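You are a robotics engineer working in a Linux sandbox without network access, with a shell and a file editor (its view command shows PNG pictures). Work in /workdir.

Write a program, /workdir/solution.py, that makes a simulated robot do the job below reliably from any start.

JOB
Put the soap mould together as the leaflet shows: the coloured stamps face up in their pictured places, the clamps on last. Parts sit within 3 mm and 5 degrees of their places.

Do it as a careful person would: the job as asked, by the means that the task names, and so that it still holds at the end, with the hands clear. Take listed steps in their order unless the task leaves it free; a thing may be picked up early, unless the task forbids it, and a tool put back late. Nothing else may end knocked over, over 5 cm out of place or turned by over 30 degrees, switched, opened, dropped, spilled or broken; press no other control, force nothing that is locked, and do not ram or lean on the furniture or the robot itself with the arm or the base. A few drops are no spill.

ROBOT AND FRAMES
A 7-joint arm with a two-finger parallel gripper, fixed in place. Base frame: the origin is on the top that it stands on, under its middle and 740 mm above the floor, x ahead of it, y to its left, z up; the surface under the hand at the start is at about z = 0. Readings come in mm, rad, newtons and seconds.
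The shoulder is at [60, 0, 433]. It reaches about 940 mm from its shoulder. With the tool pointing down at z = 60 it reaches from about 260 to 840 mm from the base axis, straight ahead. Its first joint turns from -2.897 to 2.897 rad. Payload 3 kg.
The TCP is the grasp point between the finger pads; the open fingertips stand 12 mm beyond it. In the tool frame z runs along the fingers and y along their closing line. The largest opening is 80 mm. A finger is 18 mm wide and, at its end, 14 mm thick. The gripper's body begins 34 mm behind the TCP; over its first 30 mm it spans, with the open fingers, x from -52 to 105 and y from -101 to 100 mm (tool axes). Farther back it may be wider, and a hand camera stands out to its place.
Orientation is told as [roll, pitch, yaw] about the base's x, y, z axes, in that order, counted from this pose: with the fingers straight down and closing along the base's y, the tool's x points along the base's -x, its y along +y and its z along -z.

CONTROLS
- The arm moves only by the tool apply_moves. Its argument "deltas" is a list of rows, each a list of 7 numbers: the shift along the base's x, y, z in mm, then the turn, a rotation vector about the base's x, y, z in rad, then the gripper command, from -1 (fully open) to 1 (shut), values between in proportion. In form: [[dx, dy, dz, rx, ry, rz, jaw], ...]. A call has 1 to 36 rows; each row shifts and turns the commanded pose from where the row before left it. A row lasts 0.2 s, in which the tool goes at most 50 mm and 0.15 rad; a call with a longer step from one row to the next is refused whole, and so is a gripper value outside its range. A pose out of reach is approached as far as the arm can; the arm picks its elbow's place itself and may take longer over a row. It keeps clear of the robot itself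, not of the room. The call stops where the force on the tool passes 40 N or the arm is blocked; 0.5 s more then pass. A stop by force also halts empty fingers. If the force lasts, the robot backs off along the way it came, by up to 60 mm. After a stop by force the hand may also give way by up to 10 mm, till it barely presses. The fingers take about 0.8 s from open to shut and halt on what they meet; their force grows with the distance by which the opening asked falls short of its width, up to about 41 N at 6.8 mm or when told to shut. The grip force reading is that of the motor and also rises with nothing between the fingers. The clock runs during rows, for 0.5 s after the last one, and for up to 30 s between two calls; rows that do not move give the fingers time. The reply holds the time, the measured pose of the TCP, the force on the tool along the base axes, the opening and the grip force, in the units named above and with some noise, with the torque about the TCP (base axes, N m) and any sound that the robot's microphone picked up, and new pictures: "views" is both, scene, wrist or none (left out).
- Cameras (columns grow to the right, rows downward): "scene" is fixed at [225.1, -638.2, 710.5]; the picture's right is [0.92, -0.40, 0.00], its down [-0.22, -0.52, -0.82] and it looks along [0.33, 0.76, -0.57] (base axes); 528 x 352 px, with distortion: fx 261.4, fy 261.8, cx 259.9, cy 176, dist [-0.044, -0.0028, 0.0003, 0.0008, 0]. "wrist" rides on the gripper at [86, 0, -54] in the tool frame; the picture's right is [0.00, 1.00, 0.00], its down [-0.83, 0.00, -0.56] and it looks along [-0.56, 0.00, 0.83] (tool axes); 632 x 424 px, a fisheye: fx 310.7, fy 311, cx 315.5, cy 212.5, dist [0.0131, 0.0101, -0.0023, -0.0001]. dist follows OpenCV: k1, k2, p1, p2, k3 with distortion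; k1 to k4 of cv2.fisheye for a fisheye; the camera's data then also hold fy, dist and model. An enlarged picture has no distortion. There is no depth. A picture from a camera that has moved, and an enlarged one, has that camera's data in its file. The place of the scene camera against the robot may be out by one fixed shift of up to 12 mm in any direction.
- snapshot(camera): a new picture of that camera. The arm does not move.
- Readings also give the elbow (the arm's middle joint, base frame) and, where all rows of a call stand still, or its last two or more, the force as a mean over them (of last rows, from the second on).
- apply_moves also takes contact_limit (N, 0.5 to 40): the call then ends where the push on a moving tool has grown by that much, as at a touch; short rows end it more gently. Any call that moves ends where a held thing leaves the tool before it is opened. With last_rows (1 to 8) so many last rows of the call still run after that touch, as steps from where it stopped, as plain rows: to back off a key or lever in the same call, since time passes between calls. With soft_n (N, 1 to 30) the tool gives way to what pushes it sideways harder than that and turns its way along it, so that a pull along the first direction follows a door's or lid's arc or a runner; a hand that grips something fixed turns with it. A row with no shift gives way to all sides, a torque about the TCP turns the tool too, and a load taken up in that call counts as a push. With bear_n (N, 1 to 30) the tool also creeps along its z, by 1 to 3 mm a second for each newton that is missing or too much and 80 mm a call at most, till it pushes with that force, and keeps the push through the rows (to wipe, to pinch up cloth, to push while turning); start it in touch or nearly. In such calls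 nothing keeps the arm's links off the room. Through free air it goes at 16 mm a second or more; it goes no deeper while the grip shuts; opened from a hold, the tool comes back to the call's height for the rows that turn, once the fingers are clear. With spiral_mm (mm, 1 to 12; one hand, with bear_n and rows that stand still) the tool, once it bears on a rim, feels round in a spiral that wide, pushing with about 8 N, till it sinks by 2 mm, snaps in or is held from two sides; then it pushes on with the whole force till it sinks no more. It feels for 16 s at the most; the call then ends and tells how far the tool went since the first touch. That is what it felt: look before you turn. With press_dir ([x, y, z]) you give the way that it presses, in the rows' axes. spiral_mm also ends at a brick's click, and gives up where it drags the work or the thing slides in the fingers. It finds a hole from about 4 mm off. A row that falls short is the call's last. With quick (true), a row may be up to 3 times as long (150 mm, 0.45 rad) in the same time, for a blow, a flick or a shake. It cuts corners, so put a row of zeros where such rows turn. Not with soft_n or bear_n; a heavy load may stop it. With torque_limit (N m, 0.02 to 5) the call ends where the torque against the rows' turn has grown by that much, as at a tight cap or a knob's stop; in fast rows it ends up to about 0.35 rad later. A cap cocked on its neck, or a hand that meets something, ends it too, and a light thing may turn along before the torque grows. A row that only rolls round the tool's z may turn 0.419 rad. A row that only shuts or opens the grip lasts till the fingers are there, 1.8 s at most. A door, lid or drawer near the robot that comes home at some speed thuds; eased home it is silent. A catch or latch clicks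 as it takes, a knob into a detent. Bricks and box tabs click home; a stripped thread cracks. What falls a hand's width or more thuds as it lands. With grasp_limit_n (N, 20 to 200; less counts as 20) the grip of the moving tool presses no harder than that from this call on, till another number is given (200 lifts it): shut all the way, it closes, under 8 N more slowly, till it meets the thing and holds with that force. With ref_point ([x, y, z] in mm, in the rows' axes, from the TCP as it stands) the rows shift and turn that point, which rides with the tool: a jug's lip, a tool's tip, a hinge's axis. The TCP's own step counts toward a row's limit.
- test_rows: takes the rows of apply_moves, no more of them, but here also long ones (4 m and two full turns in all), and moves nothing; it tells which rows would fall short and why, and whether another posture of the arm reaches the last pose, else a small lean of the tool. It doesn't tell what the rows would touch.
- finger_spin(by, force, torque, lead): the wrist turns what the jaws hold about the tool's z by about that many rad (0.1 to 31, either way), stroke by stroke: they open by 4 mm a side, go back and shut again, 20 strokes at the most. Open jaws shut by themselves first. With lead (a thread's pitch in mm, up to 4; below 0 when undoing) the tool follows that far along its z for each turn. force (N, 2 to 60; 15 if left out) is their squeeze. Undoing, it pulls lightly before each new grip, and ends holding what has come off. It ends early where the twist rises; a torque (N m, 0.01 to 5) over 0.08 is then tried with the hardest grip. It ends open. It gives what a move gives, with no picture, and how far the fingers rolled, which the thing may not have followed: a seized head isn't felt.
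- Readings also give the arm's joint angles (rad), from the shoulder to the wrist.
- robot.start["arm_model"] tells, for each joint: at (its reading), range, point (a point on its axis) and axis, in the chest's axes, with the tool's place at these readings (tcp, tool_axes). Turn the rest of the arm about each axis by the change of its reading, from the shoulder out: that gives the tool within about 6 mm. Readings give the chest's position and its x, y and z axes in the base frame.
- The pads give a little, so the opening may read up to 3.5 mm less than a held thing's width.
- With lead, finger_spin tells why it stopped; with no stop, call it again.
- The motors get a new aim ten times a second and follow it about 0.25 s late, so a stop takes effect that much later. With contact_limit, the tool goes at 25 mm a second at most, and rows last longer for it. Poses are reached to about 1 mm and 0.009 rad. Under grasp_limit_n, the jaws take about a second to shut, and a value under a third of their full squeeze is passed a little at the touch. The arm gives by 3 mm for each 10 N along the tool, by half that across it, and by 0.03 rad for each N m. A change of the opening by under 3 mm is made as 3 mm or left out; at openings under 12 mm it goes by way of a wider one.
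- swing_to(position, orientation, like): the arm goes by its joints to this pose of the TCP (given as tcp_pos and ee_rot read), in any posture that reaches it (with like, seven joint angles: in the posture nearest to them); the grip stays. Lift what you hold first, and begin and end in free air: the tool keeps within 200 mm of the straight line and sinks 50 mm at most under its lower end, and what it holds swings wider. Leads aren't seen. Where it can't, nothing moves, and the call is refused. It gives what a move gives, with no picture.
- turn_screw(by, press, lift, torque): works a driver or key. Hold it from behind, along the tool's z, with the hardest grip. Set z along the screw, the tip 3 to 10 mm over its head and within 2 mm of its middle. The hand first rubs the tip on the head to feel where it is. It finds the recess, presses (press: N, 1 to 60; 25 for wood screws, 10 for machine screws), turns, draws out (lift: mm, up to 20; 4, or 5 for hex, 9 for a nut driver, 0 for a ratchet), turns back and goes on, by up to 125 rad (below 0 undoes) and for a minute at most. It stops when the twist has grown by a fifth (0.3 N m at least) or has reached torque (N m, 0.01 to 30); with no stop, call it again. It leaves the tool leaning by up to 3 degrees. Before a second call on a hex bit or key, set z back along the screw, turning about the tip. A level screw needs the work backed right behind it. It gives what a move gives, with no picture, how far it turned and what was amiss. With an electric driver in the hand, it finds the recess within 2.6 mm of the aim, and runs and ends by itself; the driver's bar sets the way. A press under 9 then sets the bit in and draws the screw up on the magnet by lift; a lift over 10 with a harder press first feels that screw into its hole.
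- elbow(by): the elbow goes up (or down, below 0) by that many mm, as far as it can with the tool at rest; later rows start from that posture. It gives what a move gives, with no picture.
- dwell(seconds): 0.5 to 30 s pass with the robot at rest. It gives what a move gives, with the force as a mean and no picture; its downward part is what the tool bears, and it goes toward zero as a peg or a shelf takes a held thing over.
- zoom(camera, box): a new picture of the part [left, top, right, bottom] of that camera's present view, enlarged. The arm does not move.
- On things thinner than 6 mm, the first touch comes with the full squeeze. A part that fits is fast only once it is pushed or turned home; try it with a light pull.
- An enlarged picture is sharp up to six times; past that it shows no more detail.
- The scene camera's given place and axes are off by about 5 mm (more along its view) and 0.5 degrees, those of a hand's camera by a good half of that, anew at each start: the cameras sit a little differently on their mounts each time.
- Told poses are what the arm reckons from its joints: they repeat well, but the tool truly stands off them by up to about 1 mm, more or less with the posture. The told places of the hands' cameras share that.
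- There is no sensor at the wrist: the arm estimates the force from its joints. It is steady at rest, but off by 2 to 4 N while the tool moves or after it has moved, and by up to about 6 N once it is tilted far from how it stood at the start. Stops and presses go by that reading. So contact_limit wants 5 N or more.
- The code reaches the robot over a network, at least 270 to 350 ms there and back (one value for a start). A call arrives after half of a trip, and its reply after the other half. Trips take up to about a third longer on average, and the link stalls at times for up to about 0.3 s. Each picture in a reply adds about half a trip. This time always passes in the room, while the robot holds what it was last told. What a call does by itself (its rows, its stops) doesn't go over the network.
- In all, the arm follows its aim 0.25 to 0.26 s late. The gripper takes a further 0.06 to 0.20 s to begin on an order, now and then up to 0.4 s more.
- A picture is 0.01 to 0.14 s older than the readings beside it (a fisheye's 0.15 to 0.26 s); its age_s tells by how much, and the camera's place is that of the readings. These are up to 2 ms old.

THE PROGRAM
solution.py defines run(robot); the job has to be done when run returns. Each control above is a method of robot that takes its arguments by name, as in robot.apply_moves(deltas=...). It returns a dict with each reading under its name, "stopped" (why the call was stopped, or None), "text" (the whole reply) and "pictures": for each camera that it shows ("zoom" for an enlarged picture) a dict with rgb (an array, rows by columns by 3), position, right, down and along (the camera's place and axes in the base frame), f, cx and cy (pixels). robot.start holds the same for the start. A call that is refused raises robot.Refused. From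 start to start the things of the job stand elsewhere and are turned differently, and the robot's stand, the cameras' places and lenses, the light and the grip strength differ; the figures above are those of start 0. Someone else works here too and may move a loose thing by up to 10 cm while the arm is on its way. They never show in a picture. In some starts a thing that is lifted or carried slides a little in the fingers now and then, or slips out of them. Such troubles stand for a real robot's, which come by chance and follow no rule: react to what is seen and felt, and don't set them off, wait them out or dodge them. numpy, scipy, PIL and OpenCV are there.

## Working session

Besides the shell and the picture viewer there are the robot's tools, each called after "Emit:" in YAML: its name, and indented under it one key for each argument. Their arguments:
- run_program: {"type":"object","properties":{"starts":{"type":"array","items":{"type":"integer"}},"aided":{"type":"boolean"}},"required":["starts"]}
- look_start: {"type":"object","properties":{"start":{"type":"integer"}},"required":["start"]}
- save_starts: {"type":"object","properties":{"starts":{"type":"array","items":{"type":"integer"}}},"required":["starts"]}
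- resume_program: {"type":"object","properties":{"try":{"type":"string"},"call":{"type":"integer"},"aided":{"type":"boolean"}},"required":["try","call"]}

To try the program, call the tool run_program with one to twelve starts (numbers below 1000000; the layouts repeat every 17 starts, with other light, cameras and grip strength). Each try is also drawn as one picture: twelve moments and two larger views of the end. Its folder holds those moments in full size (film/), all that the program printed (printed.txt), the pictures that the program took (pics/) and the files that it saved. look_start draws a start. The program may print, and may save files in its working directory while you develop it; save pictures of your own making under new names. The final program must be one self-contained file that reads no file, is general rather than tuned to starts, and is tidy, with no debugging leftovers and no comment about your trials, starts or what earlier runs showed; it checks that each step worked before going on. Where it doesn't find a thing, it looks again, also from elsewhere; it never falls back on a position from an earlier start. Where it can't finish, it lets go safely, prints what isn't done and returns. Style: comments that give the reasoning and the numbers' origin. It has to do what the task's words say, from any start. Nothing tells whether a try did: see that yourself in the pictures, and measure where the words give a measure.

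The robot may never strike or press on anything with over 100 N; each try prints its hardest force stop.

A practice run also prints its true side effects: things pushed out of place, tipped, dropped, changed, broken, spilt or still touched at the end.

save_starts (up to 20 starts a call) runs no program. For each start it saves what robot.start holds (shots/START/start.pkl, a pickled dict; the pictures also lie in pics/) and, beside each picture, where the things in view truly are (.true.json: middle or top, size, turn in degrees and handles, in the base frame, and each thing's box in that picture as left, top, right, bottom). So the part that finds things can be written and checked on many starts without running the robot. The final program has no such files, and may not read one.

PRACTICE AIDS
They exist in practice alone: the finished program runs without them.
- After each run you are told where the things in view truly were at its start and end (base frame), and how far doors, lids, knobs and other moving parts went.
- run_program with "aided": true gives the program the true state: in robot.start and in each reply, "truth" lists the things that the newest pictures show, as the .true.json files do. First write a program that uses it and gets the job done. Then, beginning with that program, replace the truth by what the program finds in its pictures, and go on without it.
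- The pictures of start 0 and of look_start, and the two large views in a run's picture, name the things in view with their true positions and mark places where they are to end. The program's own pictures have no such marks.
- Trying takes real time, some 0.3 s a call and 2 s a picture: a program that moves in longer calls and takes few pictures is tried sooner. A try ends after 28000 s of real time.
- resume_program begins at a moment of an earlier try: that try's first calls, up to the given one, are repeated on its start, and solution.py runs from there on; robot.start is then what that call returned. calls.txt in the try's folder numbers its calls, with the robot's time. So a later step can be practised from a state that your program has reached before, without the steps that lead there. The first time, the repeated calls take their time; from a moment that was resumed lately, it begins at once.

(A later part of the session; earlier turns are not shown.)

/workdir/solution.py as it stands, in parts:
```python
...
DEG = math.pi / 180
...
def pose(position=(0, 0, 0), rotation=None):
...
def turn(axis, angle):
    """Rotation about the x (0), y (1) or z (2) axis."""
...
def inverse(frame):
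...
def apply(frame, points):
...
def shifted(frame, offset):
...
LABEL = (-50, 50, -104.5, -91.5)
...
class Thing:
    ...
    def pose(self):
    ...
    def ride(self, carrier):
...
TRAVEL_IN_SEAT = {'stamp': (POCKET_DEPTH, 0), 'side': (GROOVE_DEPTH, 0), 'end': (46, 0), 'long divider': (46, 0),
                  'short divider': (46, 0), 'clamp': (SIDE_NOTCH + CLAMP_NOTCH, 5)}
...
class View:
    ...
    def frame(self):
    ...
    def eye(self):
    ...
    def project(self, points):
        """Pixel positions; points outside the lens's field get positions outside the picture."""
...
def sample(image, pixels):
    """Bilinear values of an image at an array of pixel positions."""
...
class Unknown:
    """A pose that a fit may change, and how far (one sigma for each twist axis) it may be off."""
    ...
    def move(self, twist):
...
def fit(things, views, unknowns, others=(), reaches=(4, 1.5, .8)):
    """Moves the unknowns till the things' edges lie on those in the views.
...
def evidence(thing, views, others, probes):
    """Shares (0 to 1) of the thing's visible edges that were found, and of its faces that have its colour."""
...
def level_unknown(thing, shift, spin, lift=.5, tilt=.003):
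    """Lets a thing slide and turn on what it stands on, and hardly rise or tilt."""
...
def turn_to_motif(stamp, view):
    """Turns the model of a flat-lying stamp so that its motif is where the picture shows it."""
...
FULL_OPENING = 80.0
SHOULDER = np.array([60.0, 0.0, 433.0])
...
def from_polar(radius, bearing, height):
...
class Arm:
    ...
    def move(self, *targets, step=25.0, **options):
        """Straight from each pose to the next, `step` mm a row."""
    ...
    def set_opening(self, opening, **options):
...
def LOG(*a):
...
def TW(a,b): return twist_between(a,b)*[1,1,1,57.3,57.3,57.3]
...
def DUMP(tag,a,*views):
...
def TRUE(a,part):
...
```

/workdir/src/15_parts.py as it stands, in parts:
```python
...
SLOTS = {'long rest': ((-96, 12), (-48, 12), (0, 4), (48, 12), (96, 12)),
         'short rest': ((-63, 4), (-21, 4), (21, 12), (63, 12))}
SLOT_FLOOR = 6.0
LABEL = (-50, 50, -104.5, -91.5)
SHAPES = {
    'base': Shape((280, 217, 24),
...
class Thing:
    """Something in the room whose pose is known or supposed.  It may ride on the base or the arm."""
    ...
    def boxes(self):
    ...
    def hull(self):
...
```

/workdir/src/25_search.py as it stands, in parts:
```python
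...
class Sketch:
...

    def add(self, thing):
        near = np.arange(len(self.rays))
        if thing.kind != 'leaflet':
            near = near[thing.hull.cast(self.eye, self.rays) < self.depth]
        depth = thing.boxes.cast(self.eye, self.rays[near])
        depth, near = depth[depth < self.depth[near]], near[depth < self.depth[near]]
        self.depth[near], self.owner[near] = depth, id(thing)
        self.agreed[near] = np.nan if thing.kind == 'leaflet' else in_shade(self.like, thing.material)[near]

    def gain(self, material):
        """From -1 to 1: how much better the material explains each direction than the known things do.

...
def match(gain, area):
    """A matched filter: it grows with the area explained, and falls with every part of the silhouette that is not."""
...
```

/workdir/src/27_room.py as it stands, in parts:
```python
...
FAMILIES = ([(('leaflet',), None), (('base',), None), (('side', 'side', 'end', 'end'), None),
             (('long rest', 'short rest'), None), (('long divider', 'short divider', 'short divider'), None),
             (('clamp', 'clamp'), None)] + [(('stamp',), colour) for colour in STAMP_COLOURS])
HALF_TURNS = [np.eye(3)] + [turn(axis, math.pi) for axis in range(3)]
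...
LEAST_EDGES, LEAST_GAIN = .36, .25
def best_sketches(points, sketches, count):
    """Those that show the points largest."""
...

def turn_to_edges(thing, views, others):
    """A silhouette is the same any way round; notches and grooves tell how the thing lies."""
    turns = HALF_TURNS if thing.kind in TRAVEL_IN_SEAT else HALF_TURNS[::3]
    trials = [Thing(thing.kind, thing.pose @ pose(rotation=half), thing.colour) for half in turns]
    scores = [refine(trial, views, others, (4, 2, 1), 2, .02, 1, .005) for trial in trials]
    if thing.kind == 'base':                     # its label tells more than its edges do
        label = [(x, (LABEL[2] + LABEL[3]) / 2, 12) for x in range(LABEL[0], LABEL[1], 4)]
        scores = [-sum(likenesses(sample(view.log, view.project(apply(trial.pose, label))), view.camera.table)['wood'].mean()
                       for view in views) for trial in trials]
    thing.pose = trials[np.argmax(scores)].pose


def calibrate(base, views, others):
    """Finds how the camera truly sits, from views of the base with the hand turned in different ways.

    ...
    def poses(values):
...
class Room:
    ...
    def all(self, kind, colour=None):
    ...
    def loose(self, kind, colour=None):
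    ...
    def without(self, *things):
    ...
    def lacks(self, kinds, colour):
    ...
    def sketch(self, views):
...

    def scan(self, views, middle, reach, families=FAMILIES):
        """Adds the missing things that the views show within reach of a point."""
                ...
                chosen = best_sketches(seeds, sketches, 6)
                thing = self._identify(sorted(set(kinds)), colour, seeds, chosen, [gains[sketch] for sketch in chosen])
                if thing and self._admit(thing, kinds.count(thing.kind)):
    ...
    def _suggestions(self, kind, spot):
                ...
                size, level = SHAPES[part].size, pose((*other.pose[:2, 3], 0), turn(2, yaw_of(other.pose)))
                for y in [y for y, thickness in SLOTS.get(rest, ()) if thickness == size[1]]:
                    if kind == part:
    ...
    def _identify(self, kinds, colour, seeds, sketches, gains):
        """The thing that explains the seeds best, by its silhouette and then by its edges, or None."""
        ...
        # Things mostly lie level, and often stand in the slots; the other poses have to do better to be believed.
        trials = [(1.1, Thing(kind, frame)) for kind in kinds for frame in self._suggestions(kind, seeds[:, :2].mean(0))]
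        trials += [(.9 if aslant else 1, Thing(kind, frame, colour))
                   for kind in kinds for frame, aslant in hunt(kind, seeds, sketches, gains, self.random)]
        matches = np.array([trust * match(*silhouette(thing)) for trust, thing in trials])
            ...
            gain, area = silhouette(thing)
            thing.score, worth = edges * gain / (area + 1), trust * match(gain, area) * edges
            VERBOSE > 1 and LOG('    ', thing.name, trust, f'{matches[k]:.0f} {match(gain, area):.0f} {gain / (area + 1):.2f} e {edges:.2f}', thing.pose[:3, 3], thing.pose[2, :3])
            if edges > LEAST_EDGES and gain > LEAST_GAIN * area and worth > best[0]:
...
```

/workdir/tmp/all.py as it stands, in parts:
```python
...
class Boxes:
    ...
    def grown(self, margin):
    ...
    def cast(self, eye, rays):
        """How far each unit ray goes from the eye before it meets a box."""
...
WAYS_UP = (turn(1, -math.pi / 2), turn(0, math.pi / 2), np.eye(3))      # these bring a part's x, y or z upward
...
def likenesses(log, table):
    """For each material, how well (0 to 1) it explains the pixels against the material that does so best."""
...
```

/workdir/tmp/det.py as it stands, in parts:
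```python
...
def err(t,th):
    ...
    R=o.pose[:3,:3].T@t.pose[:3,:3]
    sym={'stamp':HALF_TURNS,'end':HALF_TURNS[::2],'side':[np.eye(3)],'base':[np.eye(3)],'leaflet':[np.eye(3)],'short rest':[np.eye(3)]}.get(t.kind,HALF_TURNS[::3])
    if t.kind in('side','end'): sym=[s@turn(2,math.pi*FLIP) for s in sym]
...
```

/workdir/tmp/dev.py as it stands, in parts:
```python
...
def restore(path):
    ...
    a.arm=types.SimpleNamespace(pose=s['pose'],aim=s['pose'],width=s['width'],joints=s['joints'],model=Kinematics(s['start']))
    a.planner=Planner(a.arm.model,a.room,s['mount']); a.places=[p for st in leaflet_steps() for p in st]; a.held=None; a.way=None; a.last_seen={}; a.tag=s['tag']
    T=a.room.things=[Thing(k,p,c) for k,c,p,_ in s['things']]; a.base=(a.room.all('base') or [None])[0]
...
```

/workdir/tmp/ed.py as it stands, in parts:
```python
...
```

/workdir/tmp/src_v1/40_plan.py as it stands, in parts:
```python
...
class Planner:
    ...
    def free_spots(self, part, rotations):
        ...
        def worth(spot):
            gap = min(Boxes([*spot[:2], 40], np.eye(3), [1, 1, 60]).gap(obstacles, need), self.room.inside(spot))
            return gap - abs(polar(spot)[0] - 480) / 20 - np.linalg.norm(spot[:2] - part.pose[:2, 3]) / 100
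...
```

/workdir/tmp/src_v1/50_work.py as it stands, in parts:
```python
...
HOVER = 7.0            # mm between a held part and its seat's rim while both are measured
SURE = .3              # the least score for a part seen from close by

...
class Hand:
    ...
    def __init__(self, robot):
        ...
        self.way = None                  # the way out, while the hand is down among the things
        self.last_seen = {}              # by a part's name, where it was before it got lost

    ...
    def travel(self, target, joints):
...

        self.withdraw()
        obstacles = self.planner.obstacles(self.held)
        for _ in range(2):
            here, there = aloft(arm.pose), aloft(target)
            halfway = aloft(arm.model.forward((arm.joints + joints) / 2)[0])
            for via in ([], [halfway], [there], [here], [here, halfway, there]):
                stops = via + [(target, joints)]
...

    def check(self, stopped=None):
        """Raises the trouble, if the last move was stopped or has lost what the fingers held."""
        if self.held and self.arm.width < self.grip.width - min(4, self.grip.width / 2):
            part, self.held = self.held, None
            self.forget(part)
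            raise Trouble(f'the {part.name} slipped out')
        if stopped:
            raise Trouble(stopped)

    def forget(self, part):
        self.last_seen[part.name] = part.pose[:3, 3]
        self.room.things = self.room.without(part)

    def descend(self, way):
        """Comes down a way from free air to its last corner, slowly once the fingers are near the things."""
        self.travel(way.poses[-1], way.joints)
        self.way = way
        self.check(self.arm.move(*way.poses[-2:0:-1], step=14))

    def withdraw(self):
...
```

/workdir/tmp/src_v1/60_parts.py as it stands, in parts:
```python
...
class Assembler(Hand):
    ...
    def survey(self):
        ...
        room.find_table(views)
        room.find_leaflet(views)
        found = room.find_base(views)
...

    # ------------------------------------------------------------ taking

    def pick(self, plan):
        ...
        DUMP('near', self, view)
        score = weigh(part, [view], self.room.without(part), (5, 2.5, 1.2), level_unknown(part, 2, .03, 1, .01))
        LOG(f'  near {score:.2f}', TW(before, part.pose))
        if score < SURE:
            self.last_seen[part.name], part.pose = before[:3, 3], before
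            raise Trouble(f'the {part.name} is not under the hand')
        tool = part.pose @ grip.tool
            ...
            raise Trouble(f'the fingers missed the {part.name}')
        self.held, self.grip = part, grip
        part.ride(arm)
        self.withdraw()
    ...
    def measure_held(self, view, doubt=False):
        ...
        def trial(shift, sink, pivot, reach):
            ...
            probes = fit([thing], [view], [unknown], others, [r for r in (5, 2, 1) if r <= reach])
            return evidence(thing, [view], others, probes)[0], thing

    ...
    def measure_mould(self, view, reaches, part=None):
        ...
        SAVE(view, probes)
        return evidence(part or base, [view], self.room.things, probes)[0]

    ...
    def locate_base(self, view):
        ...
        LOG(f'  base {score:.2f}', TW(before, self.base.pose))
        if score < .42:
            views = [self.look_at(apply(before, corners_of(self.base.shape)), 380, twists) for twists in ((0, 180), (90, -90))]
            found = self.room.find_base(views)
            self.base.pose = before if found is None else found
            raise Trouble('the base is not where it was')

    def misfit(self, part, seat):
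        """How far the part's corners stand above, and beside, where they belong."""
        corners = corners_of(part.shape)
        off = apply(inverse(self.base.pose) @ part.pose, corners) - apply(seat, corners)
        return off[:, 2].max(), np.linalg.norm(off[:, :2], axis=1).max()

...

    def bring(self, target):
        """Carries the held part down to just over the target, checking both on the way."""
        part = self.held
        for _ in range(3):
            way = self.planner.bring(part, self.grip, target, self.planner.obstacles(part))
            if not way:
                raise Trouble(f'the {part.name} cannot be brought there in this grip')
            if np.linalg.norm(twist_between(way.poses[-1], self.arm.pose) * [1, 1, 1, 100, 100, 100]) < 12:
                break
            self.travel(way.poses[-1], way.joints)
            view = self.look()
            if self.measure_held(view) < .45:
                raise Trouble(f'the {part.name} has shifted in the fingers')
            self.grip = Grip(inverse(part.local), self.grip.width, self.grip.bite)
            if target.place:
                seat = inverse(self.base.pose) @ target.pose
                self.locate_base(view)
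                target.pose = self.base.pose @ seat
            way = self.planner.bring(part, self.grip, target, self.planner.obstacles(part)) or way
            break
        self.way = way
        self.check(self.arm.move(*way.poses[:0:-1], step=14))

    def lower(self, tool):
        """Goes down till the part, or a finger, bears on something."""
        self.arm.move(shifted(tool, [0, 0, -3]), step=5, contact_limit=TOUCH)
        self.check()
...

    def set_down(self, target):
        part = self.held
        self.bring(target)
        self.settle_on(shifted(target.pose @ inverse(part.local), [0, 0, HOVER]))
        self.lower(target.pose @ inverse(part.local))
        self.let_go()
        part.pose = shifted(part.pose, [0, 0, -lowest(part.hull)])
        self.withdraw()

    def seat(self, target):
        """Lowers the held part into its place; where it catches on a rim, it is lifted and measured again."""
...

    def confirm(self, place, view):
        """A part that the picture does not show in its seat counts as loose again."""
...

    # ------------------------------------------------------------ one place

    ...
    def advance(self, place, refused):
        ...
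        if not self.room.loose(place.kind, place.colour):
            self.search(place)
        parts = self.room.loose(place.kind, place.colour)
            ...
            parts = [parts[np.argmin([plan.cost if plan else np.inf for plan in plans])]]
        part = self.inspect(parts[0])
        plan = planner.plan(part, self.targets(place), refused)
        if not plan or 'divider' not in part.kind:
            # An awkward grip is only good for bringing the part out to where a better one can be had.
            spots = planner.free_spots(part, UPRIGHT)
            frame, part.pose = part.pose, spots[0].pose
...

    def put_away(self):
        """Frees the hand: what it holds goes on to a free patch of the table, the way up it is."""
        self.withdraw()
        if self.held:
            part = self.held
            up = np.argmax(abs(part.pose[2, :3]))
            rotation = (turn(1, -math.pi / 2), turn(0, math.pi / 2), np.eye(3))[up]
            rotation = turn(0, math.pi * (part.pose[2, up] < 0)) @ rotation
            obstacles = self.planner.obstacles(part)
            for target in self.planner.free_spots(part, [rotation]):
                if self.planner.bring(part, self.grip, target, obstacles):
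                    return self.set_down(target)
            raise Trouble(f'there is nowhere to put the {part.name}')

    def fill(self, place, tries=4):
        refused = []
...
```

```bash
cd /workdir && python3 - <<'EOF'
exec(open('/workdir/tmp/ed.py').read())
sub('15_parts.py',"SLOT_FLOOR = 6.0\n","SLOT_FLOOR = 6.0\nREST_OF = {'side': 'long rest', 'clamp': 'long rest', 'long divider': 'long rest', 'end': 'short rest', 'short divider': 'short rest'}\n")
sub('27_room.py',"for y in [y for y, thickness in SLOTS.get(rest, ()) if thickness == size[1]]:","for y in [y for y, thickness in SLOTS[rest] if thickness == size[1]] if REST_OF.get(part) == rest else ():")
sub('27_room.py',"self._identify(sorted(set(kinds)), colour","self._identify(kinds, colour")
sub('27_room.py',"""        trials = [(1.1, Thing(kind, frame)) for kind in kinds for""","""        trials = [(1.1, Thing(kind, frame)) for kind in sorted(set(kinds)) for""")
sub('27_room.py',"for kind in kinds for frame, aslant","for kind in sorted(set(kinds)) for frame, aslant")
sub('27_room.py',"""            thing.score, worth = edges * gain / (area + 1), trust * match(gain, area) * edges
""","""            thing.score, worth = trust * edges * gain / (area + 1), trust * edges * match(gain, area)
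            if len(self.all(thing.kind, colour)) >= kinds.count(thing.kind):
                worth *= .85                     # there are enough of this kind already
""")
between('25_search.py',"    def add(self","    def gain",'''    def add(self, thing):
        # The leaflet is drawn large, since its place is known only roughly, and it is of many colours.
        leaflet, near = thing.kind == 'leaflet', np.arange(len(self.rays))
        if not leaflet:
            near = near[thing.hull.cast(self.eye, self.rays) < self.depth]
        depth = thing.boxes.grown(14 * leaflet).cast(self.eye, self.rays[near])
        depth, near = depth[depth < self.depth[near]], near[depth < self.depth[near]]
        self.depth[near], self.owner[near] = depth, id(thing)
        self.agreed[near] = np.nan if leaflet else in_shade(self.like, thing.material)[near]

''')
EOF
sed -i "s/'side':\[np.eye(3)\],//" tmp/det.py
tmp/par.sh tmp/det.py 35 37 39 41 42 44 46 47 50 | cut -c1-250
```

```text
1 1 2 2 25s base 10 1 cal 0.64 15 lacks ['side', 'long rest'] bad [('long divider', 1, 179, 0.44)] low [('leaflet', 0.37), ('short divider', 0.41), ('long divider', 0.44)]
3 1 2 2 23s base 2 1 cal 0.62 19 lacks [] bad [] low [('clamp', 0.36), ('short rest', 0.37), ('long rest', 0.38)]
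5 1 2 2 25s base 6 1 cal 0.63 19 lacks [] bad [('end', 5, 1, 0.36), ('clamp', 3, 4, 0.48)] low [('short rest', 0.32), ('end', 0.36), ('long rest', 0.42)]
7 1 1 2 27s base 13 0 cal 0.63 18 lacks ['long divider'] bad [('end', 4, 0, 0.43), ('long rest', 999, 0, 0.39)] low [('short rest', 0.38), ('long rest', 0.39), ('clamp', 0.43)]
8 1 2 2 25s base 5 1 cal 0.64 18 lacks ['long divider'] bad [('short divider', 1, 180, 0.66)] low [('short rest', 0.3), ('leaflet', 0.32), ('clamp', 0.36)]
10 1 2 2 27s base 10 0 cal 0.63 19 lacks [] bad [('short divider', 1, 180, 0.56), ('long divider', 1, 180, 0.45), ('purple stamp', 1, 5, 0.69)] low [('end', 0.24), ('leaflet', 0.36), ('short rest', 0.39)]
12 1 2 2 26s base 6 1 cal 0.64 19 lacks [] bad [('side', 1, 180, 0.47), ('long rest', 999, 0, 0.34), ('long divider', 8, 179, 0.39), ('clamp', 2, 8, 0.25)] low [('clamp', 0.25), ('short rest', 0.25), ('long rest', 0.34)]
13 1 2 2 23s base 10 1 cal 0.63 19 lacks [] bad [('end', 1, 180, 0.66), ('long rest', 999, 0, 0.36), ('long divider', 839, 74, 0.39)] low [('long rest', 0.36), ('short rest', 0.36), ('long divider', 0.39)]
16 1 1 2 28s base 6 1 cal 0.65 17 lacks ['side', 'long rest'] bad [('side', 26, 51, 0.25), ('long divider', 3, 180, 0.39)] low [('leaflet', 0.25), ('side', 0.25), ('long divider', 0.39)]
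```

```bash
cd /workdir
python3 - <<'EOF'
exec(open('/workdir/tmp/ed.py').read())
between('27_room.py','def turn_to_edges','def calibrate','''def turn_to_edges(thing, views, others):
    """A silhouette is the same any way round; notches and grooves tell how the thing lies."""
    def support(trial):
        if thing.kind == 'base':                 # its label tells more than its edges do
            label = apply(trial.pose, [(x, (LABEL[2] + LABEL[3]) / 2, 12) for x in range(LABEL[0], LABEL[1], 4)])
            return -sum(likenesses(sample(view.log, view.project(label)), view.camera.table)['wood'].mean() for view in views)
        probes = fit([trial], views, [Unknown(trial, 'local', [1, 1, 1, .01, .01, .01])], others, (2, 1))
        return sum(probe.share @ (probe.agreed - .4) for probe in probes)

    turns = HALF_TURNS if thing.kind in TRAVEL_IN_SEAT else HALF_TURNS[::3]
    thing.pose = max((Thing(thing.kind, thing.pose @ pose(rotation=half)) for half in turns), key=support).pose


''')
sub('27_room.py','''    def scan(self, views''','''    def review(self, views):
        """Fits the loose things that the views show well, and drops those that they contradict."""
        sketches = self.sketch(views)
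        for thing in [thing for thing in self.things if thing.carrier is None and thing.kind not in ('base', 'leaflet')]:
            owned = [(sketch.owner == id(thing)) & (sketch.depth < 450) for sketch in sketches]
            area = sum(((sketch.depth[part] / sketch.FOCUS) ** 2).sum() for sketch, part in zip(sketches, owned))
            if area > .4 * thing.shape.size.prod() / thing.shape.size.min():
                colour = np.concatenate([sketch.agreed[part] for sketch, part in zip(sketches, owned)]).mean()
                if colour < .35 or refine(thing, views, self.without(thing), (5, 2.5, 1.2), 2, .02, 1.5, .01) < LEAST_EDGES:
                    self.things.remove(thing)

    def scan(self, views''')
between('60_parts.py','        room.find_leaflet(views)','    # ------------------------------------------------------------ taking','''        room.scan(views, SHOULDER, 1050, FAMILIES[:2])
        if not room.all('base'):
            self.search('base')
        self.base = base = room.all('base')[0]
        corners = apply(base.pose, base.shape.corners())
        close = [self.look_at(apply(base.pose, .7 * base.shape.corners()), 290, [twist]) for twist in (-90, 0, 90, 180)]
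        room.things.remove(base)
        agreed = calibrate(base, close + [sketch.view for sketch in best_sketches(corners, room.sketch(views), 3)], room.things)
        LOG(f'cal {agreed:.2f}', base.pose[:3, 3], TW(np.eye(4), self.camera.offset))
        if agreed < .5:
            raise Trouble('the views of the base disagree')
        base.score, room.things = 1.0, [base]
        DUMP('survey', self, *views, *close)
        room.scan(views + close, SHOULDER, 1050)
        LOG('  lacks', [colour or kinds[0] for kinds, colour in FAMILIES if room.lacks(kinds, colour)])

    def examine(self, points, height):
        """Looks at the points from two sides, and brings the room up to date round them.  Returns the views."""
        views = []
        for twists in ((0, 180), (90, -90)):
            with contextlib.suppress(Trouble):
                views.append(self.look_at(points, height, twists))
        if views:
            DUMP('examine', self, *views)
            self.room.review(views)
            self.room.scan(views, points.mean(0), 1.2 * height)
        return views

    def search(self, kind, colour=None):
        """Looks for such a thing: where one was lost, at its rest, and then all over the table."""
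        room = self.room
        first = self.lost.pop((kind, colour), []) + [rest.pose[:3, 3] for rest in room.all(REST_OF.get(kind))]
        spots = [from_polar(radius, bearing * DEG, 0) for radius, step in ((260, 55), (490, 31), (720, 22))
                 for bearing in range(-110, 111, step)]
        spots.sort(key=lambda spot: np.linalg.norm(spot - (first or [SHOULDER])[0]))
        for spot in first + [spot for spot in spots if inside(room.outline, spot) > 40]:
            self.examine(np.array([[x, y, 0] for x in (-90, 90) for y in (-90, 90)]) + [*spot[:2], 10], 270)
            if room.loose(kind, colour):
                return
        raise Trouble(f'no {colour or kind} is to be seen')

    def inspect(self, part):
        """Finds the part anew from close by, and returns it as it then appears."""
        room = self.room
        self.forget(part)
        views = self.examine(apply(part.pose, part.shape.corners(12)), 220)
        seen = min(room.loose(part.kind, part.colour), default=None,
                   key=lambda thing: np.linalg.norm(thing.pose[:3, 3] - part.pose[:3, 3]))
        if not seen or np.linalg.norm(seen.pose[:3, 3] - part.pose[:3, 3]) > 40:
            raise Trouble(f'the {part.name} is not where it was')
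        if seen.kind == 'stamp':
            # On edge, its motif cannot be read; it is then taken to be turned as before.
            seen.pose = max((seen.pose @ pose(rotation=half) for half in HALF_TURNS),
                            key=lambda frame: np.trace(frame[:3, :3].T @ part.pose[:3, :3]))
            if abs(seen.pose[2, 2]) > .6:
                close = self.enlarge(views[-1], apply(seen.pose, seen.shape.corners()))
                refine(seen, views + [close], room.without(seen), (2, 1), 2, .02, 1, .02)
                turn_to_motif(seen, close)
        LOG(f'  inspect {seen.score:.2f}', seen.pose[:3, 3], 'up', seen.pose[2, :3], TW(part.pose, seen.pose))
        TRUE(self, seen)
        return seen

''')
sub('60_parts.py',"score = weigh(part, [view], self.room.without(part), (5, 2.5, 1.2), level_unknown(part, 2, .03, 1, .01))","score = refine(part, [view], self.room.without(part), (5, 2.5, 1.2), 2, .03, 1, .01)")
sub('60_parts.py','''            self.last_seen[part.name], part.pose = before[:3, 3], before
''','''            part.pose = before
''')
sub('60_parts.py',"return evidence(thing, [view], others, probes)[0], thing","return agreement(thing, probes), thing")
sub('60_parts.py',"return evidence(part or base, [view], self.room.things, probes)[0]","return agreement(part or base, probes)")
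sub('60_parts.py',"corners_of(part.shape)","part.shape.corners()")
between('60_parts.py',"        if score < .42:","    def misfit",'''        if score < .42:
            room, base = self.room, self.base
            views = [self.look_at(apply(before, base.shape.corners()), 380, twists) for twists in ((0, 180), (90, -90))]
            things = room.things
            room.things = [thing for thing in things if thing is not base and thing.carrier is not base]
            room.scan(views, before[:3, 3], 300, FAMILIES[1:2])
            base.pose = room.all('base')[0].pose if room.all('base') else before
            room.things = things
            raise Trouble('the base is not where it was')

''')
sub('60_parts.py',"            self.search(place)","            self.search(place.kind, place.colour)")
sub('60_parts.py','''        part = self.inspect(parts[0])
''','''        part = self.inspect(parts[0])
        for other in self.places:                # it may have dropped into a seat
            if (other.kind, other.colour, other.part) == (part.kind, part.colour, None) and self.adopt(part, other):
                return
''')
between('60_parts.py',"    def confirm(","    # ------------------------------------------------------------ one place",'''    def adopt(self, part, place):
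        """Counts the part as seated, if its pose says so."""
        for seat in place.poses:
            above, beside = self.misfit(part, seat)
            if above < min(3, place.depth * .7) and beside < 2.5:
                part.ride(self.base)
                part.local, place.part = seat, part
                return True
        return False

    def confirm(self, place, view):
        """A part that the picture does not show in its seat counts as loose again."""
        part = place.part
        DUMP('confirm', self, view)
        score = self.measure_mould(view, (4, 2, 1), part)
        LOG(f'  confirm {part.name} {score:.2f} above/beside', np.array(self.misfit(part, self.seat_of(part))))
        TRUE(self, part)
        part.ride(None)
        place.part = None
        if score < .4 or not self.adopt(part, place):
            raise Trouble(f'the {part.name} does not sit in its place')

''')
sub('60_parts.py','''            if self.measure_held(view) < .45:
''','''            if self.measure_held(view) < .45 and target.place:
''')
between('60_parts.py',"    def set_down","    def seat(",'''    def set_down(self, target):
        part = self.held
        self.bring(target)
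        self.lower(shifted(target.pose @ inverse(part.local), [0, 0, -10]))
        self.let_go()
        part.pose = shifted(part.pose, [0, 0, -lowest(part.hull)])
        self.withdraw()

''')
between('60_parts.py',"    def bring(","    def lower",'''    def bring(self, target):
        """Carries the held part down to just over the target, checking both on the way."""
        part = self.held

        def find_way():
            return self.planner.bring(part, self.grip, target, self.planner.obstacles(part))

        way = find_way()
        if not way:
            raise Trouble(f'the {part.name} cannot be brought there in this grip')
        self.travel(way.poses[-1], way.joints)
        view = self.look()
        if self.measure_held(view) < .45 and target.place:
            raise Trouble(f'the {part.name} has shifted in the fingers')
        self.grip = Grip(inverse(part.local), self.grip.width, self.grip.bite)
        if target.place:
            seat = inverse(self.base.pose) @ target.pose
            self.locate_base(view)
            target.pose = self.base.pose @ seat
        way = find_way()
        if not way:
            raise Trouble(f'the {part.name} has slid too far in the fingers')
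        self.way = way
        self.check(self.arm.move(*way.poses[:0:-1], step=14))

''')
between('60_parts.py',"    def put_away","    def fill",'''    def put_away(self):
        """Frees the hand: what it holds goes on to a free patch of the table, as nearly as can be the way up it is."""
        self.withdraw()
        part = self.held
        if not part:
            return
        ways = [turn(0, flip) @ way for way in WAYS_UP for flip in (0, math.pi)]
        obstacles = self.planner.obstacles(part)
        for rotation in sorted(ways, key=lambda way: -way[2] @ part.pose[2, :3])[:3]:
            for target in self.planner.free_spots(part, [rotation]):
                if self.planner.bring(part, self.grip, target, obstacles):
                    return self.set_down(target)
        raise Trouble(f'there is nowhere to put the {part.name}')

''')
sub('60_parts.py',"tries=4","tries=8")
sub('40_plan.py',"self.room.inside(spot)","inside(self.room.outline, spot)")
sub('50_work.py',"SURE = .3              # the least score for a part seen from close by","SURE = .45             # the least share of its edges that a part shows from close by")
sub('50_work.py',"self.last_seen = {}              # by a part's name, where it was before it got lost","self.lost = {}                   # by kind and colour, where to look first for a part that is lost\n        self.held_at = None              # where the held part was last known to be in the fingers")
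between('50_work.py',"    def check(","    def descend",'''    def check(self, stopped=None):
        """Raises the trouble, if the last move was stopped or has lost what the fingers held."""
        part, here = self.held, self.arm.pose[:3, 3]
        if part and self.arm.width < self.grip.width - min(4, self.grip.width / 2):
            self.held = None
            self.forget(part)
            if np.linalg.norm((here - self.held_at)[:2]) > 150:
                self.lost[part.kind, part.colour] += [self.held_at, (self.held_at + here) / 2]
            self.arm.set_opening(self.grip.width + 2 * ROOM_TO_LEAVE)
            raise Trouble(f'the {part.name} slipped out')
        self.held_at = here
        if stopped:
            raise Trouble(stopped)

    def forget(self, part):
        self.lost[part.kind, part.colour] = [part.pose[:3, 3]]
        self.room.things = self.room.without(part)

''')
sub('60_parts.py',"""        self.held, self.grip = part, grip
""","""        self.held, self.grip, self.held_at = part, grip, arm.pose[:3, 3]
""")
sub('60_parts.py',"""        self.withdraw()
        part = self.held
        if not part:
            return
""","""        self.withdraw()
        part = self.held
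        if not part:
            self.arm.set_opening(FULL_OPENING)
            return
""")
EOF
sed -i 's/a.last_seen={}/a.lost={}/' tmp/dev.py
./build.sh && python3 -m pyflakes solution.py 2>/dev/null | head; python3 -c "import ast;ast.parse(open('solution.py').read())"; grep -n "corners_of\|weigh(\|level_unknown\|evidence\|last_seen\|best_views" solution.py
```

```text
(no output)
```

Emit:
run_program:
  starts: [68,70,74,77]
  aided: true

```text
start 68: the program ran to its end; ended at 217 s after 108 calls; force stops 0; side effects: stamp marigold is still touched; picture: runs/021_start68/film.png
truly, at the start (base frame, mm): pink soap stamp middle [484.0, 113.0, 6.0], turned 141.0 degrees; orange soap stamp middle [264.0, 9.0, 6.0], turned 97.0 degrees; yellow soap stamp middle [331.0, -27.0, 6.0], turned -4.0 degrees; green soap stamp middle [196.0, -200.0, 6.0], turned -67.0 degrees; purple soap stamp middle [671.0, -72.0, 6.0], turned 134.0 degrees; blue soap stamp middle [378.0, -266.0, 6.0], turned -57.0 degrees; dark mould clamp middle [183.0, 459.0, 14.0], turned 78.0 degrees; dark mould clamp middle [525.0, 484.0, 14.0], turned 86.0 degrees; long divider middle [372.0, 534.0, 29.0], turned -82.0 degrees; mould side middle [419.0, 540.0, 33.0], turned -82.0 degrees; mould side middle [467.0, 547.0, 33.0], turned 98.0 degrees; short divider middle [395.0, -93.0, 29.0], turned -101.0 degrees; short divider middle [437.0, -100.0, 29.0], turned -101.0 degrees; mould end middle [478.0, -108.0, 29.0], turned -101.0 degrees; mould end middle [519.0, -116.0, 29.0], turned -101.0 degrees; slotted rest middle [372.0, 534.0, 10.0], turned -82.0 degrees
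truly, at the end (base frame, mm): pink soap stamp middle [326.0, 256.0, 26.0], turned -90.0 degrees; orange soap stamp middle [16.0, 502.0, 107.0], turned 5.0 degrees; yellow soap stamp middle [331.0, -27.0, 6.0], turned -4.0 degrees; green soap stamp middle [196.0, -200.0, 6.0], turned -67.0 degrees; purple soap stamp middle [671.0, -72.0, 6.0], turned 134.0 degrees; blue soap stamp middle [378.0, -266.0, 6.0], turned -57.0 degrees; dark mould clamp middle [183.0, 459.0, 14.0], turned 78.0 degrees; dark mould clamp middle [525.0, 484.0, 14.0], turned 86.0 degrees; long divider middle [372.0, 534.0, 29.0], turned -82.0 degrees; mould side middle [419.0, 540.0, 33.0], turned -82.0 degrees; mould side middle [467.0, 547.0, 33.0], turned 98.0 degrees; short divider middle [395.0, -93.0, 29.0], turned -101.0 degrees; short divider middle [437.0, -100.0, 29.0], turned -101.0 degrees; mould end middle [478.0, -108.0, 29.0], turned -101.0 degrees; mould end middle [519.0, -116.0, 29.0], turned -101.0 degrees; slotted rest middle [372.0, 534.0, 10.0], turned -82.0 degrees
orange stamp: the arm fell short
orange stamp: the arm fell short
orange stamp: the arm fell short
orange stamp: the arm fell short
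orange stamp: the arm fell short
orange stamp: the arm fell short
orange stamp: the arm fell short
orange stamp: the arm fell short
not done: orange stamp

start 70: the program ran to its end; ended at 1111 s after 656 calls; force stops 2, the hardest at 54 N; side effects: none; picture: runs/021_start70/film.png
truly, at the start (base frame, mm): pink soap stamp middle [544.0, -109.0, 6.0], turned 136.0 degrees; orange soap stamp middle [213.0, 45.0, 6.0], turned -164.0 degrees; yellow soap stamp middle [251.0, -49.0, 6.0], turned -2.0 degrees; green soap stamp middle [280.0, -192.0, 6.0], turned 48.0 degrees; purple soap stamp middle [259.0, -367.0, 6.0], turned -166.0 degrees; blue soap stamp middle [197.0, -147.0, 6.0], turned -147.0 degrees; dark mould clamp middle [648.0, 232.0, 20.0], turned -144.0 degrees; dark mould clamp middle [676.0, 193.0, 20.0], turned -144.0 degrees; long divider middle [705.0, 155.0, 29.0], turned -144.0 degrees; mould side middle [733.0, 116.0, 33.0], turned -144.0 degrees; mould side middle [762.0, 78.0, 33.0], turned 36.0 degrees; short divider middle [329.0, -237.0, 29.0], turned -135.0 degrees; short divider middle [359.0, -267.0, 29.0], turned -135.0 degrees; mould end middle [398.0, -154.0, 23.0], turned -41.0 degrees; mould end middle [472.0, -436.0, 23.0], turned -31.0 degrees; soap mould base middle [449.0, 46.0, 12.0], turned -135.0 degrees
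truly, at the end (base frame, mm): pink soap stamp middle [517.0, 56.0, 26.0], turned -135.0 degrees; orange soap stamp middle [477.0, 17.0, 26.0], turned 45.0 degrees; yellow soap stamp middle [438.0, -22.0, 26.0], turned -135.0 degrees; green soap stamp middle [463.0, 110.0, 26.0], turned -135.0 degrees; purple soap stamp middle [424.0, 71.0, 26.0], turned -135.0 degrees; blue soap stamp middle [385.0, 31.0, 26.0], turned -135.0 degrees; dark mould clamp middle [648.0, 233.0, 20.0], turned -144.0 degrees; dark mould clamp middle [676.0, 194.0, 20.0], turned -144.0 degrees; long divider middle [705.0, 155.0, 29.0], turned -144.0 degrees; mould side middle [394.0, 101.0, 43.0], turned -135.0 degrees; mould side middle [508.0, -13.0, 43.0], turned 45.0 degrees; short divider middle [329.0, -237.0, 29.0], turned -135.0 degrees; short divider middle [359.0, -267.0, 29.0], turned -135.0 degrees; mould end middle [390.0, 330.0, 23.0], turned -135.0 degrees; mould end middle [513.0, 107.0, 47.0], turned -45.0 degrees; soap mould base middle [448.0, 46.0, 12.0], turned -135.0 degrees
end: the end does not sit in its place
end: the end is not where it was
end: the end is not where it was
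end: the end does not go in
end: the end does not go in
end: the end does not go in
end: the end does not go in
end: the end does not go in
not done: end

start 74: the program ran to its end; ended at 964 s after 514 calls; force stops 0; side effects: none; picture: runs/021_start74/film.png
truly, at the start (base frame, mm): pink soap stamp middle [586.0, 86.0, 6.0], turned -14.0 degrees; orange soap stamp middle [203.0, 147.0, 6.0], turned -80.0 degrees; yellow soap stamp middle [240.0, 28.0, 6.0], turned 83.0 degrees; green soap stamp middle [263.0, -116.0, 6.0], turned 132.0 degrees; purple soap stamp middle [255.0, 89.0, 6.0], turned -86.0 degrees; blue soap stamp middle [386.0, 205.0, 6.0], turned -23.0 degrees; dark mould clamp middle [73.0, 585.0, 14.0], turned -31.0 degrees; dark mould clamp middle [445.0, 610.0, 14.0], turned 101.0 degrees; long divider middle [265.0, 656.0, 29.0], turned -74.0 degrees; mould side middle [312.0, 669.0, 33.0], turned -74.0 degrees; mould side middle [358.0, 682.0, 33.0], turned 106.0 degrees; short divider middle [352.0, 61.0, 29.0], turned -92.0 degrees; short divider middle [394.0, 59.0, 29.0], turned -92.0 degrees; mould end middle [450.0, 272.0, 23.0], turned 94.0 degrees; mould end middle [478.0, 57.0, 29.0], turned -92.0 degrees; soap mould base middle [234.0, 350.0, 12.0], turned -90.0 degrees
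truly, at the end (base frame, mm): pink soap stamp middle [276.0, 406.0, 26.0], turned 90.0 degrees; orange soap stamp middle [276.0, 350.0, 26.0], turned 90.0 degrees; yellow soap stamp middle [276.0, 294.0, 26.0], turned -90.0 degrees; green soap stamp middle [200.0, 406.0, 26.0], turned -90.0 degrees; purple soap stamp middle [200.0, 350.0, 26.0], turned -90.0 degrees; blue soap stamp middle [200.0, 294.0, 26.0], turned 90.0 degrees; dark mould clamp middle [73.0, 585.0, 14.0], turned -31.0 degrees; dark mould clamp middle [445.0, 610.0, 14.0], turned 101.0 degrees; long divider middle [265.0, 656.0, 29.0], turned -74.0 degrees; mould side middle [158.0, 350.0, 43.0], turned -90.0 degrees; mould side middle [318.0, 350.0, 43.0], turned 90.0 degrees; short divider middle [352.0, 61.0, 29.0], turned -92.0 degrees; short divider middle [394.0, 59.0, 29.0], turned -92.0 degrees; mould end middle [238.0, 262.0, 47.0], turned 0.0 degrees; mould end middle [238.0, 438.0, 47.0], turned 180.0 degrees; slotted rest middle [415.0, 59.0, 10.0], turned -92.0 degrees
green stamp: the green stamp is not under the hand
blue stamp: the blue stamp is not under the hand
blue stamp: the blue stamp is not where it was
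end: the end does not sit in its place
end: the end is not where it was
end: the end is not where it was
end: the end is not where it was
end: the end is not where it was
end: the end is not where it was
end: the end is not where it was
not done: end

start 77: the program ran to its end; ended at 621 s after 317 calls; force stops 1, the hardest at 40 N; side effects: none; picture: runs/021_start77/film.png
truly, at the start (base frame, mm): pink soap stamp middle [238.0, -127.0, 6.0], turned -153.0 degrees; orange soap stamp middle [263.0, 12.0, 6.0], turned -167.0 degrees; yellow soap stamp middle [527.0, -283.0, 6.0], turned -101.0 degrees; green soap stamp middle [188.0, -187.0, 6.0], turned -82.0 degrees; purple soap stamp middle [350.0, -39.0, 6.0], turned -132.0 degrees; blue soap stamp middle [492.0, -161.0, 6.0], turned 37.0 degrees; dark mould clamp middle [588.0, 461.0, 14.0], turned -137.0 degrees; dark mould clamp middle [689.0, 270.0, 20.0], turned -110.0 degrees; long divider middle [734.0, 254.0, 29.0], turned -110.0 degrees; mould side middle [779.0, 237.0, 33.0], turned -110.0 degrees; mould side middle [824.0, 220.0, 33.0], turned 70.0 degrees; short divider middle [329.0, -166.0, 29.0], turned -135.0 degrees; short divider middle [359.0, -196.0, 29.0], turned -135.0 degrees; mould end middle [584.0, 2.0, 23.0], turned 68.0 degrees; mould end middle [418.0, -255.0, 29.0], turned -135.0 degrees; soap mould base middle [449.0, 117.0, 12.0], turned -135.0 degrees
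truly, at the end (base frame, mm): pink soap stamp middle [518.0, 127.0, 26.0], turned -135.0 degrees; orange soap stamp middle [478.0, 88.0, 26.0], turned -135.0 degrees; yellow soap stamp middle [438.0, 48.0, 26.0], turned -135.0 degrees; green soap stamp middle [463.0, 181.0, 26.0], turned -135.0 degrees; purple soap stamp middle [424.0, 141.0, 26.0], turned -135.0 degrees; blue soap stamp middle [385.0, 101.0, 26.0], turned 45.0 degrees; dark mould clamp middle [588.0, 461.0, 14.0], turned -137.0 degrees; dark mould clamp middle [689.0, 270.0, 20.0], turned -110.0 degrees; long divider middle [734.0, 254.0, 29.0], turned -110.0 degrees; mould side middle [507.0, 58.0, 43.0], turned 45.0 degrees; mould side middle [824.0, 220.0, 33.0], turned 70.0 degrees; short divider middle [329.0, -166.0, 29.0], turned -135.0 degrees; short divider middle [359.0, -196.0, 29.0], turned -135.0 degrees; mould end middle [584.0, 2.0, 23.0], turned 68.0 degrees; mould end middle [418.0, -255.0, 29.0], turned -135.0 degrees; slotted rest middle [734.0, 254.0, 10.0], turned -110.0 degrees
side: there is no way to take the side
side: there is no way to take the side
side: there is no way to take the side
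side: there is no way to take the side
side: there is no way to take the side
side: there is no way to take the side
side: there is no way to take the side
side: there is no way to take the side
not done: side
```

```bash
cd /workdir; cat > tmp/lg.sh <<'EOF'
#!/bin/bash
# lg.sh RUN PATTERN [N]: compact log from the first line matching PATTERN
sed -e 's/\[m[0-9]*\]//g' -e 's/  */ /g' -e 's/\[ /[/g' -e 's/ \]/]/g' -e 's/-0\. /0 /g' -e 's/\. / /g' /workdir/runs/$1/log.txt | awk -v p="$2" '$0~p{f=1} f' | head -${3:-40} | cut -c1-150
EOF
chmod +x tmp/lg.sh; tmp/lg.sh 021_start68 "^orange" 14; echo ------; tmp/lg.sh 021_start70 "^side" 95
```

```text
orange stamp t=128
[d8] inspect 0.83 [263.4 9.6 5.6] up [0 0 1.] [-1.8 -0.5 1 -0.1 -0.6 -0.2]
 true-est [-0.5 0.7 0.4] tilt 0 est 0.7
 plan 8.9 table [0 -7.9 13.9] lean 20 bite 6
[d9] near 0.87 [0.2 -0.2 0.2 -0.7 0.5 0.1]
 width 54.7
 refused [0.3 -0.1 -0.2 3 1 0.4 -2.5] [2 0.4 -0.3 2.2 -0.5 0.5 2.] [332.7 24.3 176.] [22.5 533.8 175.]
[d10] held 0.78 [0.6 0.3 0.2 0.7 0.2 -0.4]
 true-est [-0.2 0.1 0.] tilt 1 est 1.1
!! orange stamp: the arm fell short
[d11] held 0.84 [-0.1 -0.2 0.3 -0.1 0 -0.]
 true-est [-0.3 0.2 -0.9] tilt 0 est 0.1
!! orange stamp: the arm fell short
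[d12] held 0.85 [-0.4 0.1 -0.3 0 0 -0.]
------
side t=396
[d41] inspect 0.69 [761.6 77.9 32.9] up [0 0 1.] [-1.4 0.2 0.5 0.2 0.5 -0.2]
 true-est [0.4 -0.2 0.1] tilt 0 est 0.4
 plan 1.0 seat [0 0 19.] lean 0 bite 20
[d42] near 0.82 [0.2 0.1 0.7 0 0.1 0.1]
 width 11.8
[d43] held 0.81 [-0.1 0.4 -0.3 0 0.1 0.]
 true-est [-0.9 -0.7 -0.6] tilt 0 est 0.3
 base 0.78 [0 0.6 -0.2 0.1 -0.1 0.1]
[d44] held 0.76 [-0.4 0.2 0.5 -0.1 -0.3 0.1]
 true-est [0.3 -0.7 -0.6] tilt 0 est 0.3
 hover 0.82 [0.2 -0.5 0 0 -0.1 -0.1]
[d45] held 0.77 [0.3 -0.3 -0.2 0 0 0.]
 true-est [-0.4 -0.6 -0.7] tilt 1 est 0.3
 peck (0, 0) short 1.4 above 1.3 beside 0.9 [0.2 -0.8 1 0 0.1 0.1] stop [-1.4 1.6 0.4]
[d46] confirm side 0.81 above/beside [1.1 0.6]
 true-est [-0.4 0.1 -0.5] tilt 0 est 0.8
side t=440
[d47] inspect 0.66 [733.4 116.7 32.7] up [0 0 1.] [-0.5 -0.1 0 -0.6 -0.2 -0.1]
 true-est [0.7 0.4 0.3] tilt 0 est 0.7
 plan 1.0 seat [0 0 19.] lean 1 bite 20
[d48] near 0.83 [0.7 -0.4 1.3 0 0.1 0.]
 width 12.2
[d49] held 0.78 [-0.8 -0.4 -0.9 0.1 0.3 -0.1]
 true-est [0.3 0.5 -0.5] tilt 0 est 0.3
 base 0.71 [-0.6 0.7 0.2 0.2 0.1 -0.1]
[d50] held 0.84 [0.5 0.1 0.5 0 -0.3 0.]
 true-est [0 0.7 -0.3] tilt 0 est 0.3
 hover 0.83 [0.1 -0.7 0 0.1 0 -0.1]
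[d51] held 0.86 [0.3 -0.2 -0.5 0 -0.4 -0.1]
 true-est [0.5 1.4 -0.8] tilt 0 est 0.2
 peck (0, 0) short 1.5 above 2.3 beside 1.4 [1.1 0.2 1.3 -0.1 -0.4 0.1] stop [0.3 2.6 -3.4]
[d52] confirm side 0.85 above/beside [3 1.6]
 true-est [0 0.8 -0.9] tilt 0 est 0.6
end t=481
[d53] inspect 0.55 [472 -435.8 24.2] up [0 0 1.] [-0.2 -0.2 1.2 -0.5 0 -179.9]
 true-est [-0.1 0.2 -1.2] tilt 0 est 0.8
 plan 1.2 seat [1 0 16.4] lean 9 bite 20
[d54] near 0.66 [-0.5 -0.3 -1.6 0 -0.2 -0.]
 width 12.2
[d55] held 0.83 [-0.3 -0.4 0.7 0 0.5 0.1]
 true-est [0.7 -0.2 -0.5] tilt 1 est 1.0
 base 0.74 [1.2 2 0.3 -0.1 -0.2 0.1]
[d56] held 0.80 [0.4 -0.5 0 0.2 0 0.1]
 true-est [0.3 0.5 -0.2] tilt 1 est 0.2
 hover 0.85 [-0.4 -0.6 0 -0.1 -0.1 0.]
[d57] held 0.79 [0.4 0.3 0.4 -0.1 0.2 0.]
 true-est [-0.3 -0.1 -0.9] tilt 0 est 0.3
 peck (0, 0) short 0.9 above 1.5 beside 0.6 [-0.2 -0.3 1.1 0.1 0.3 0.1] stop [0 0.6 -0.3]
[d58] confirm end 0.78 above/beside [3.5 1.3]
 true-est [-0.1 -0.1 -2.3] tilt 0 est 0.8
!! end: the end does not sit in its place
[d59]!! end: the end is not where it was
[d60]!! end: the end is not where it was
[d61] inspect 0.64 [397.8 -154.1 23.6] up [0 0 -1.] [-0.7 0.1 -1 0.6 -0.1 -0.1]
 true-est [-0.1 0.1 0.6] tilt 0 est 0.3
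 plan 1.6 seat [10 0 -21.] lean 0 bite 14
[d62] near 0.80 [-0.6 0.9 0.7 0 -0.3 0.]
 width 11.4
[d63] held 0.76 [0.4 1.1 -0.2 0.5 0.7 -0.]
 true-est [0.4 -0.7 0.4] tilt 1 est 1.0
 base 0.78 [0.7 -0.6 -0.2 -0.1 0.1 -0.1]
[d64] held 0.85 [0.5 -0.1 0 -0.1 0.3 -0.1]
 true-est [0.1 -0.4 -0.] tilt 1 est 0.4
 hover 0.83 [0.1 0 -0.1 -0.1 0 0.]
[d65] held 0.84 [-0.5 -0.1 -0.1 -0.4 0.2 0.1]
 true-est [0.7 -0.4 0.3] tilt 0 est 0.5
 peck (0, 0) short 46.5 above 47.2 beside 1.0 [0.5 -0.7 -46.5 -0.2 0.5 0.] stop [0.4 0.8 -0.3]
[d66] held 0.84 [0 0.3 0 0 0.1 -0.1]
 held again 0.84 [0 0.3 0 0 0.1 -0.1]
 true-est [0.7 -0.7 0.2] tilt 1 est 0.5
 hover 0.84 [0.1 0.2 0.1 0 0 -0.]
[d67] held 0.83 [0.1 -0.1 -0.2 -0.1 0.4 0.]
 true-est [0.5 -0.5 0.4] tilt 0 est 0.4
 peck (0, 0) short 46.3 above 47.1 beside 0.6 [-0.1 0 -46.5 -0.2 0.4 0.3] stop [-1.2 1.4 1.]
[d68] held 0.82 [0.3 0 0 0 0 -0.]
 held again 0.82 [0.3 0 0 0 0 -0.]
 true-est [-0.1 -0.5 0.6] tilt 1 est 0.6
 hover 0.83 [-0.1 0.1 0.1 0 0 -0.]
[d69] held 0.81 [0 -0.2 -0.1 0 0.8 0.1]
 true-est [-0.1 -0.8 0.6] tilt 0 est 0.3
 peck (0.9, 0) short 46.5 above 47.1 beside 1.3 [1.1 -0.2 -46.6 -0.2 0.4 -0.1] stop [-0.5 1.9 -0.6]
[d70] held 0.81 [0 0.3 0.2 -0.1 0 -0.1]
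 held again 0.81 [0 0.3 0.2 -0.1 0 -0.1]
 true-est [0.4 -1 0.6] tilt 1 est 0.4
 hover 0.83 [0.2 0 -0.2 0 0 -0.]
[d71] held 0.86 [0.2 -0.1 -0.4 -0.1 0.5 0.]
 true-est [-0.1 -0.7 0.7] tilt 0 est 0.4
 peck (-0.9, 0) short 46.4 above 47.1 beside 1.4 [-1 0.4 -46.5 0.2 0.4 0.3] stop [-0.3 1.6 -0.4]
[d72] held 0.83 [-0.2 0.1 0.2 -0.1 0 0.]
 held again 0.83 [-0.2 0.1 0.2 -0.1 0 0.]
 true-est [0.4 -0.9 0.3] tilt 0 est 0.2
 hover 0.84 [0 -0.2 -0.1 0 0 -0.]
[d73] held 0.84 [0.2 -0.1 0.1 0.1 0.3 -0.]
 true-est [0.7 -0.4 0.5] tilt 0 est 0.4
```

```bash
cd /workdir && tail -14 runs/021_start68/calls.txt | cut -c1-330 | head -6
```

```text
94 196.6 s snapshot
95 199.2 s apply_moves
96 200.7 s apply_moves
97 202.2 s swing_to
98 202.6 s snapshot
99 205.1 s apply_moves
```

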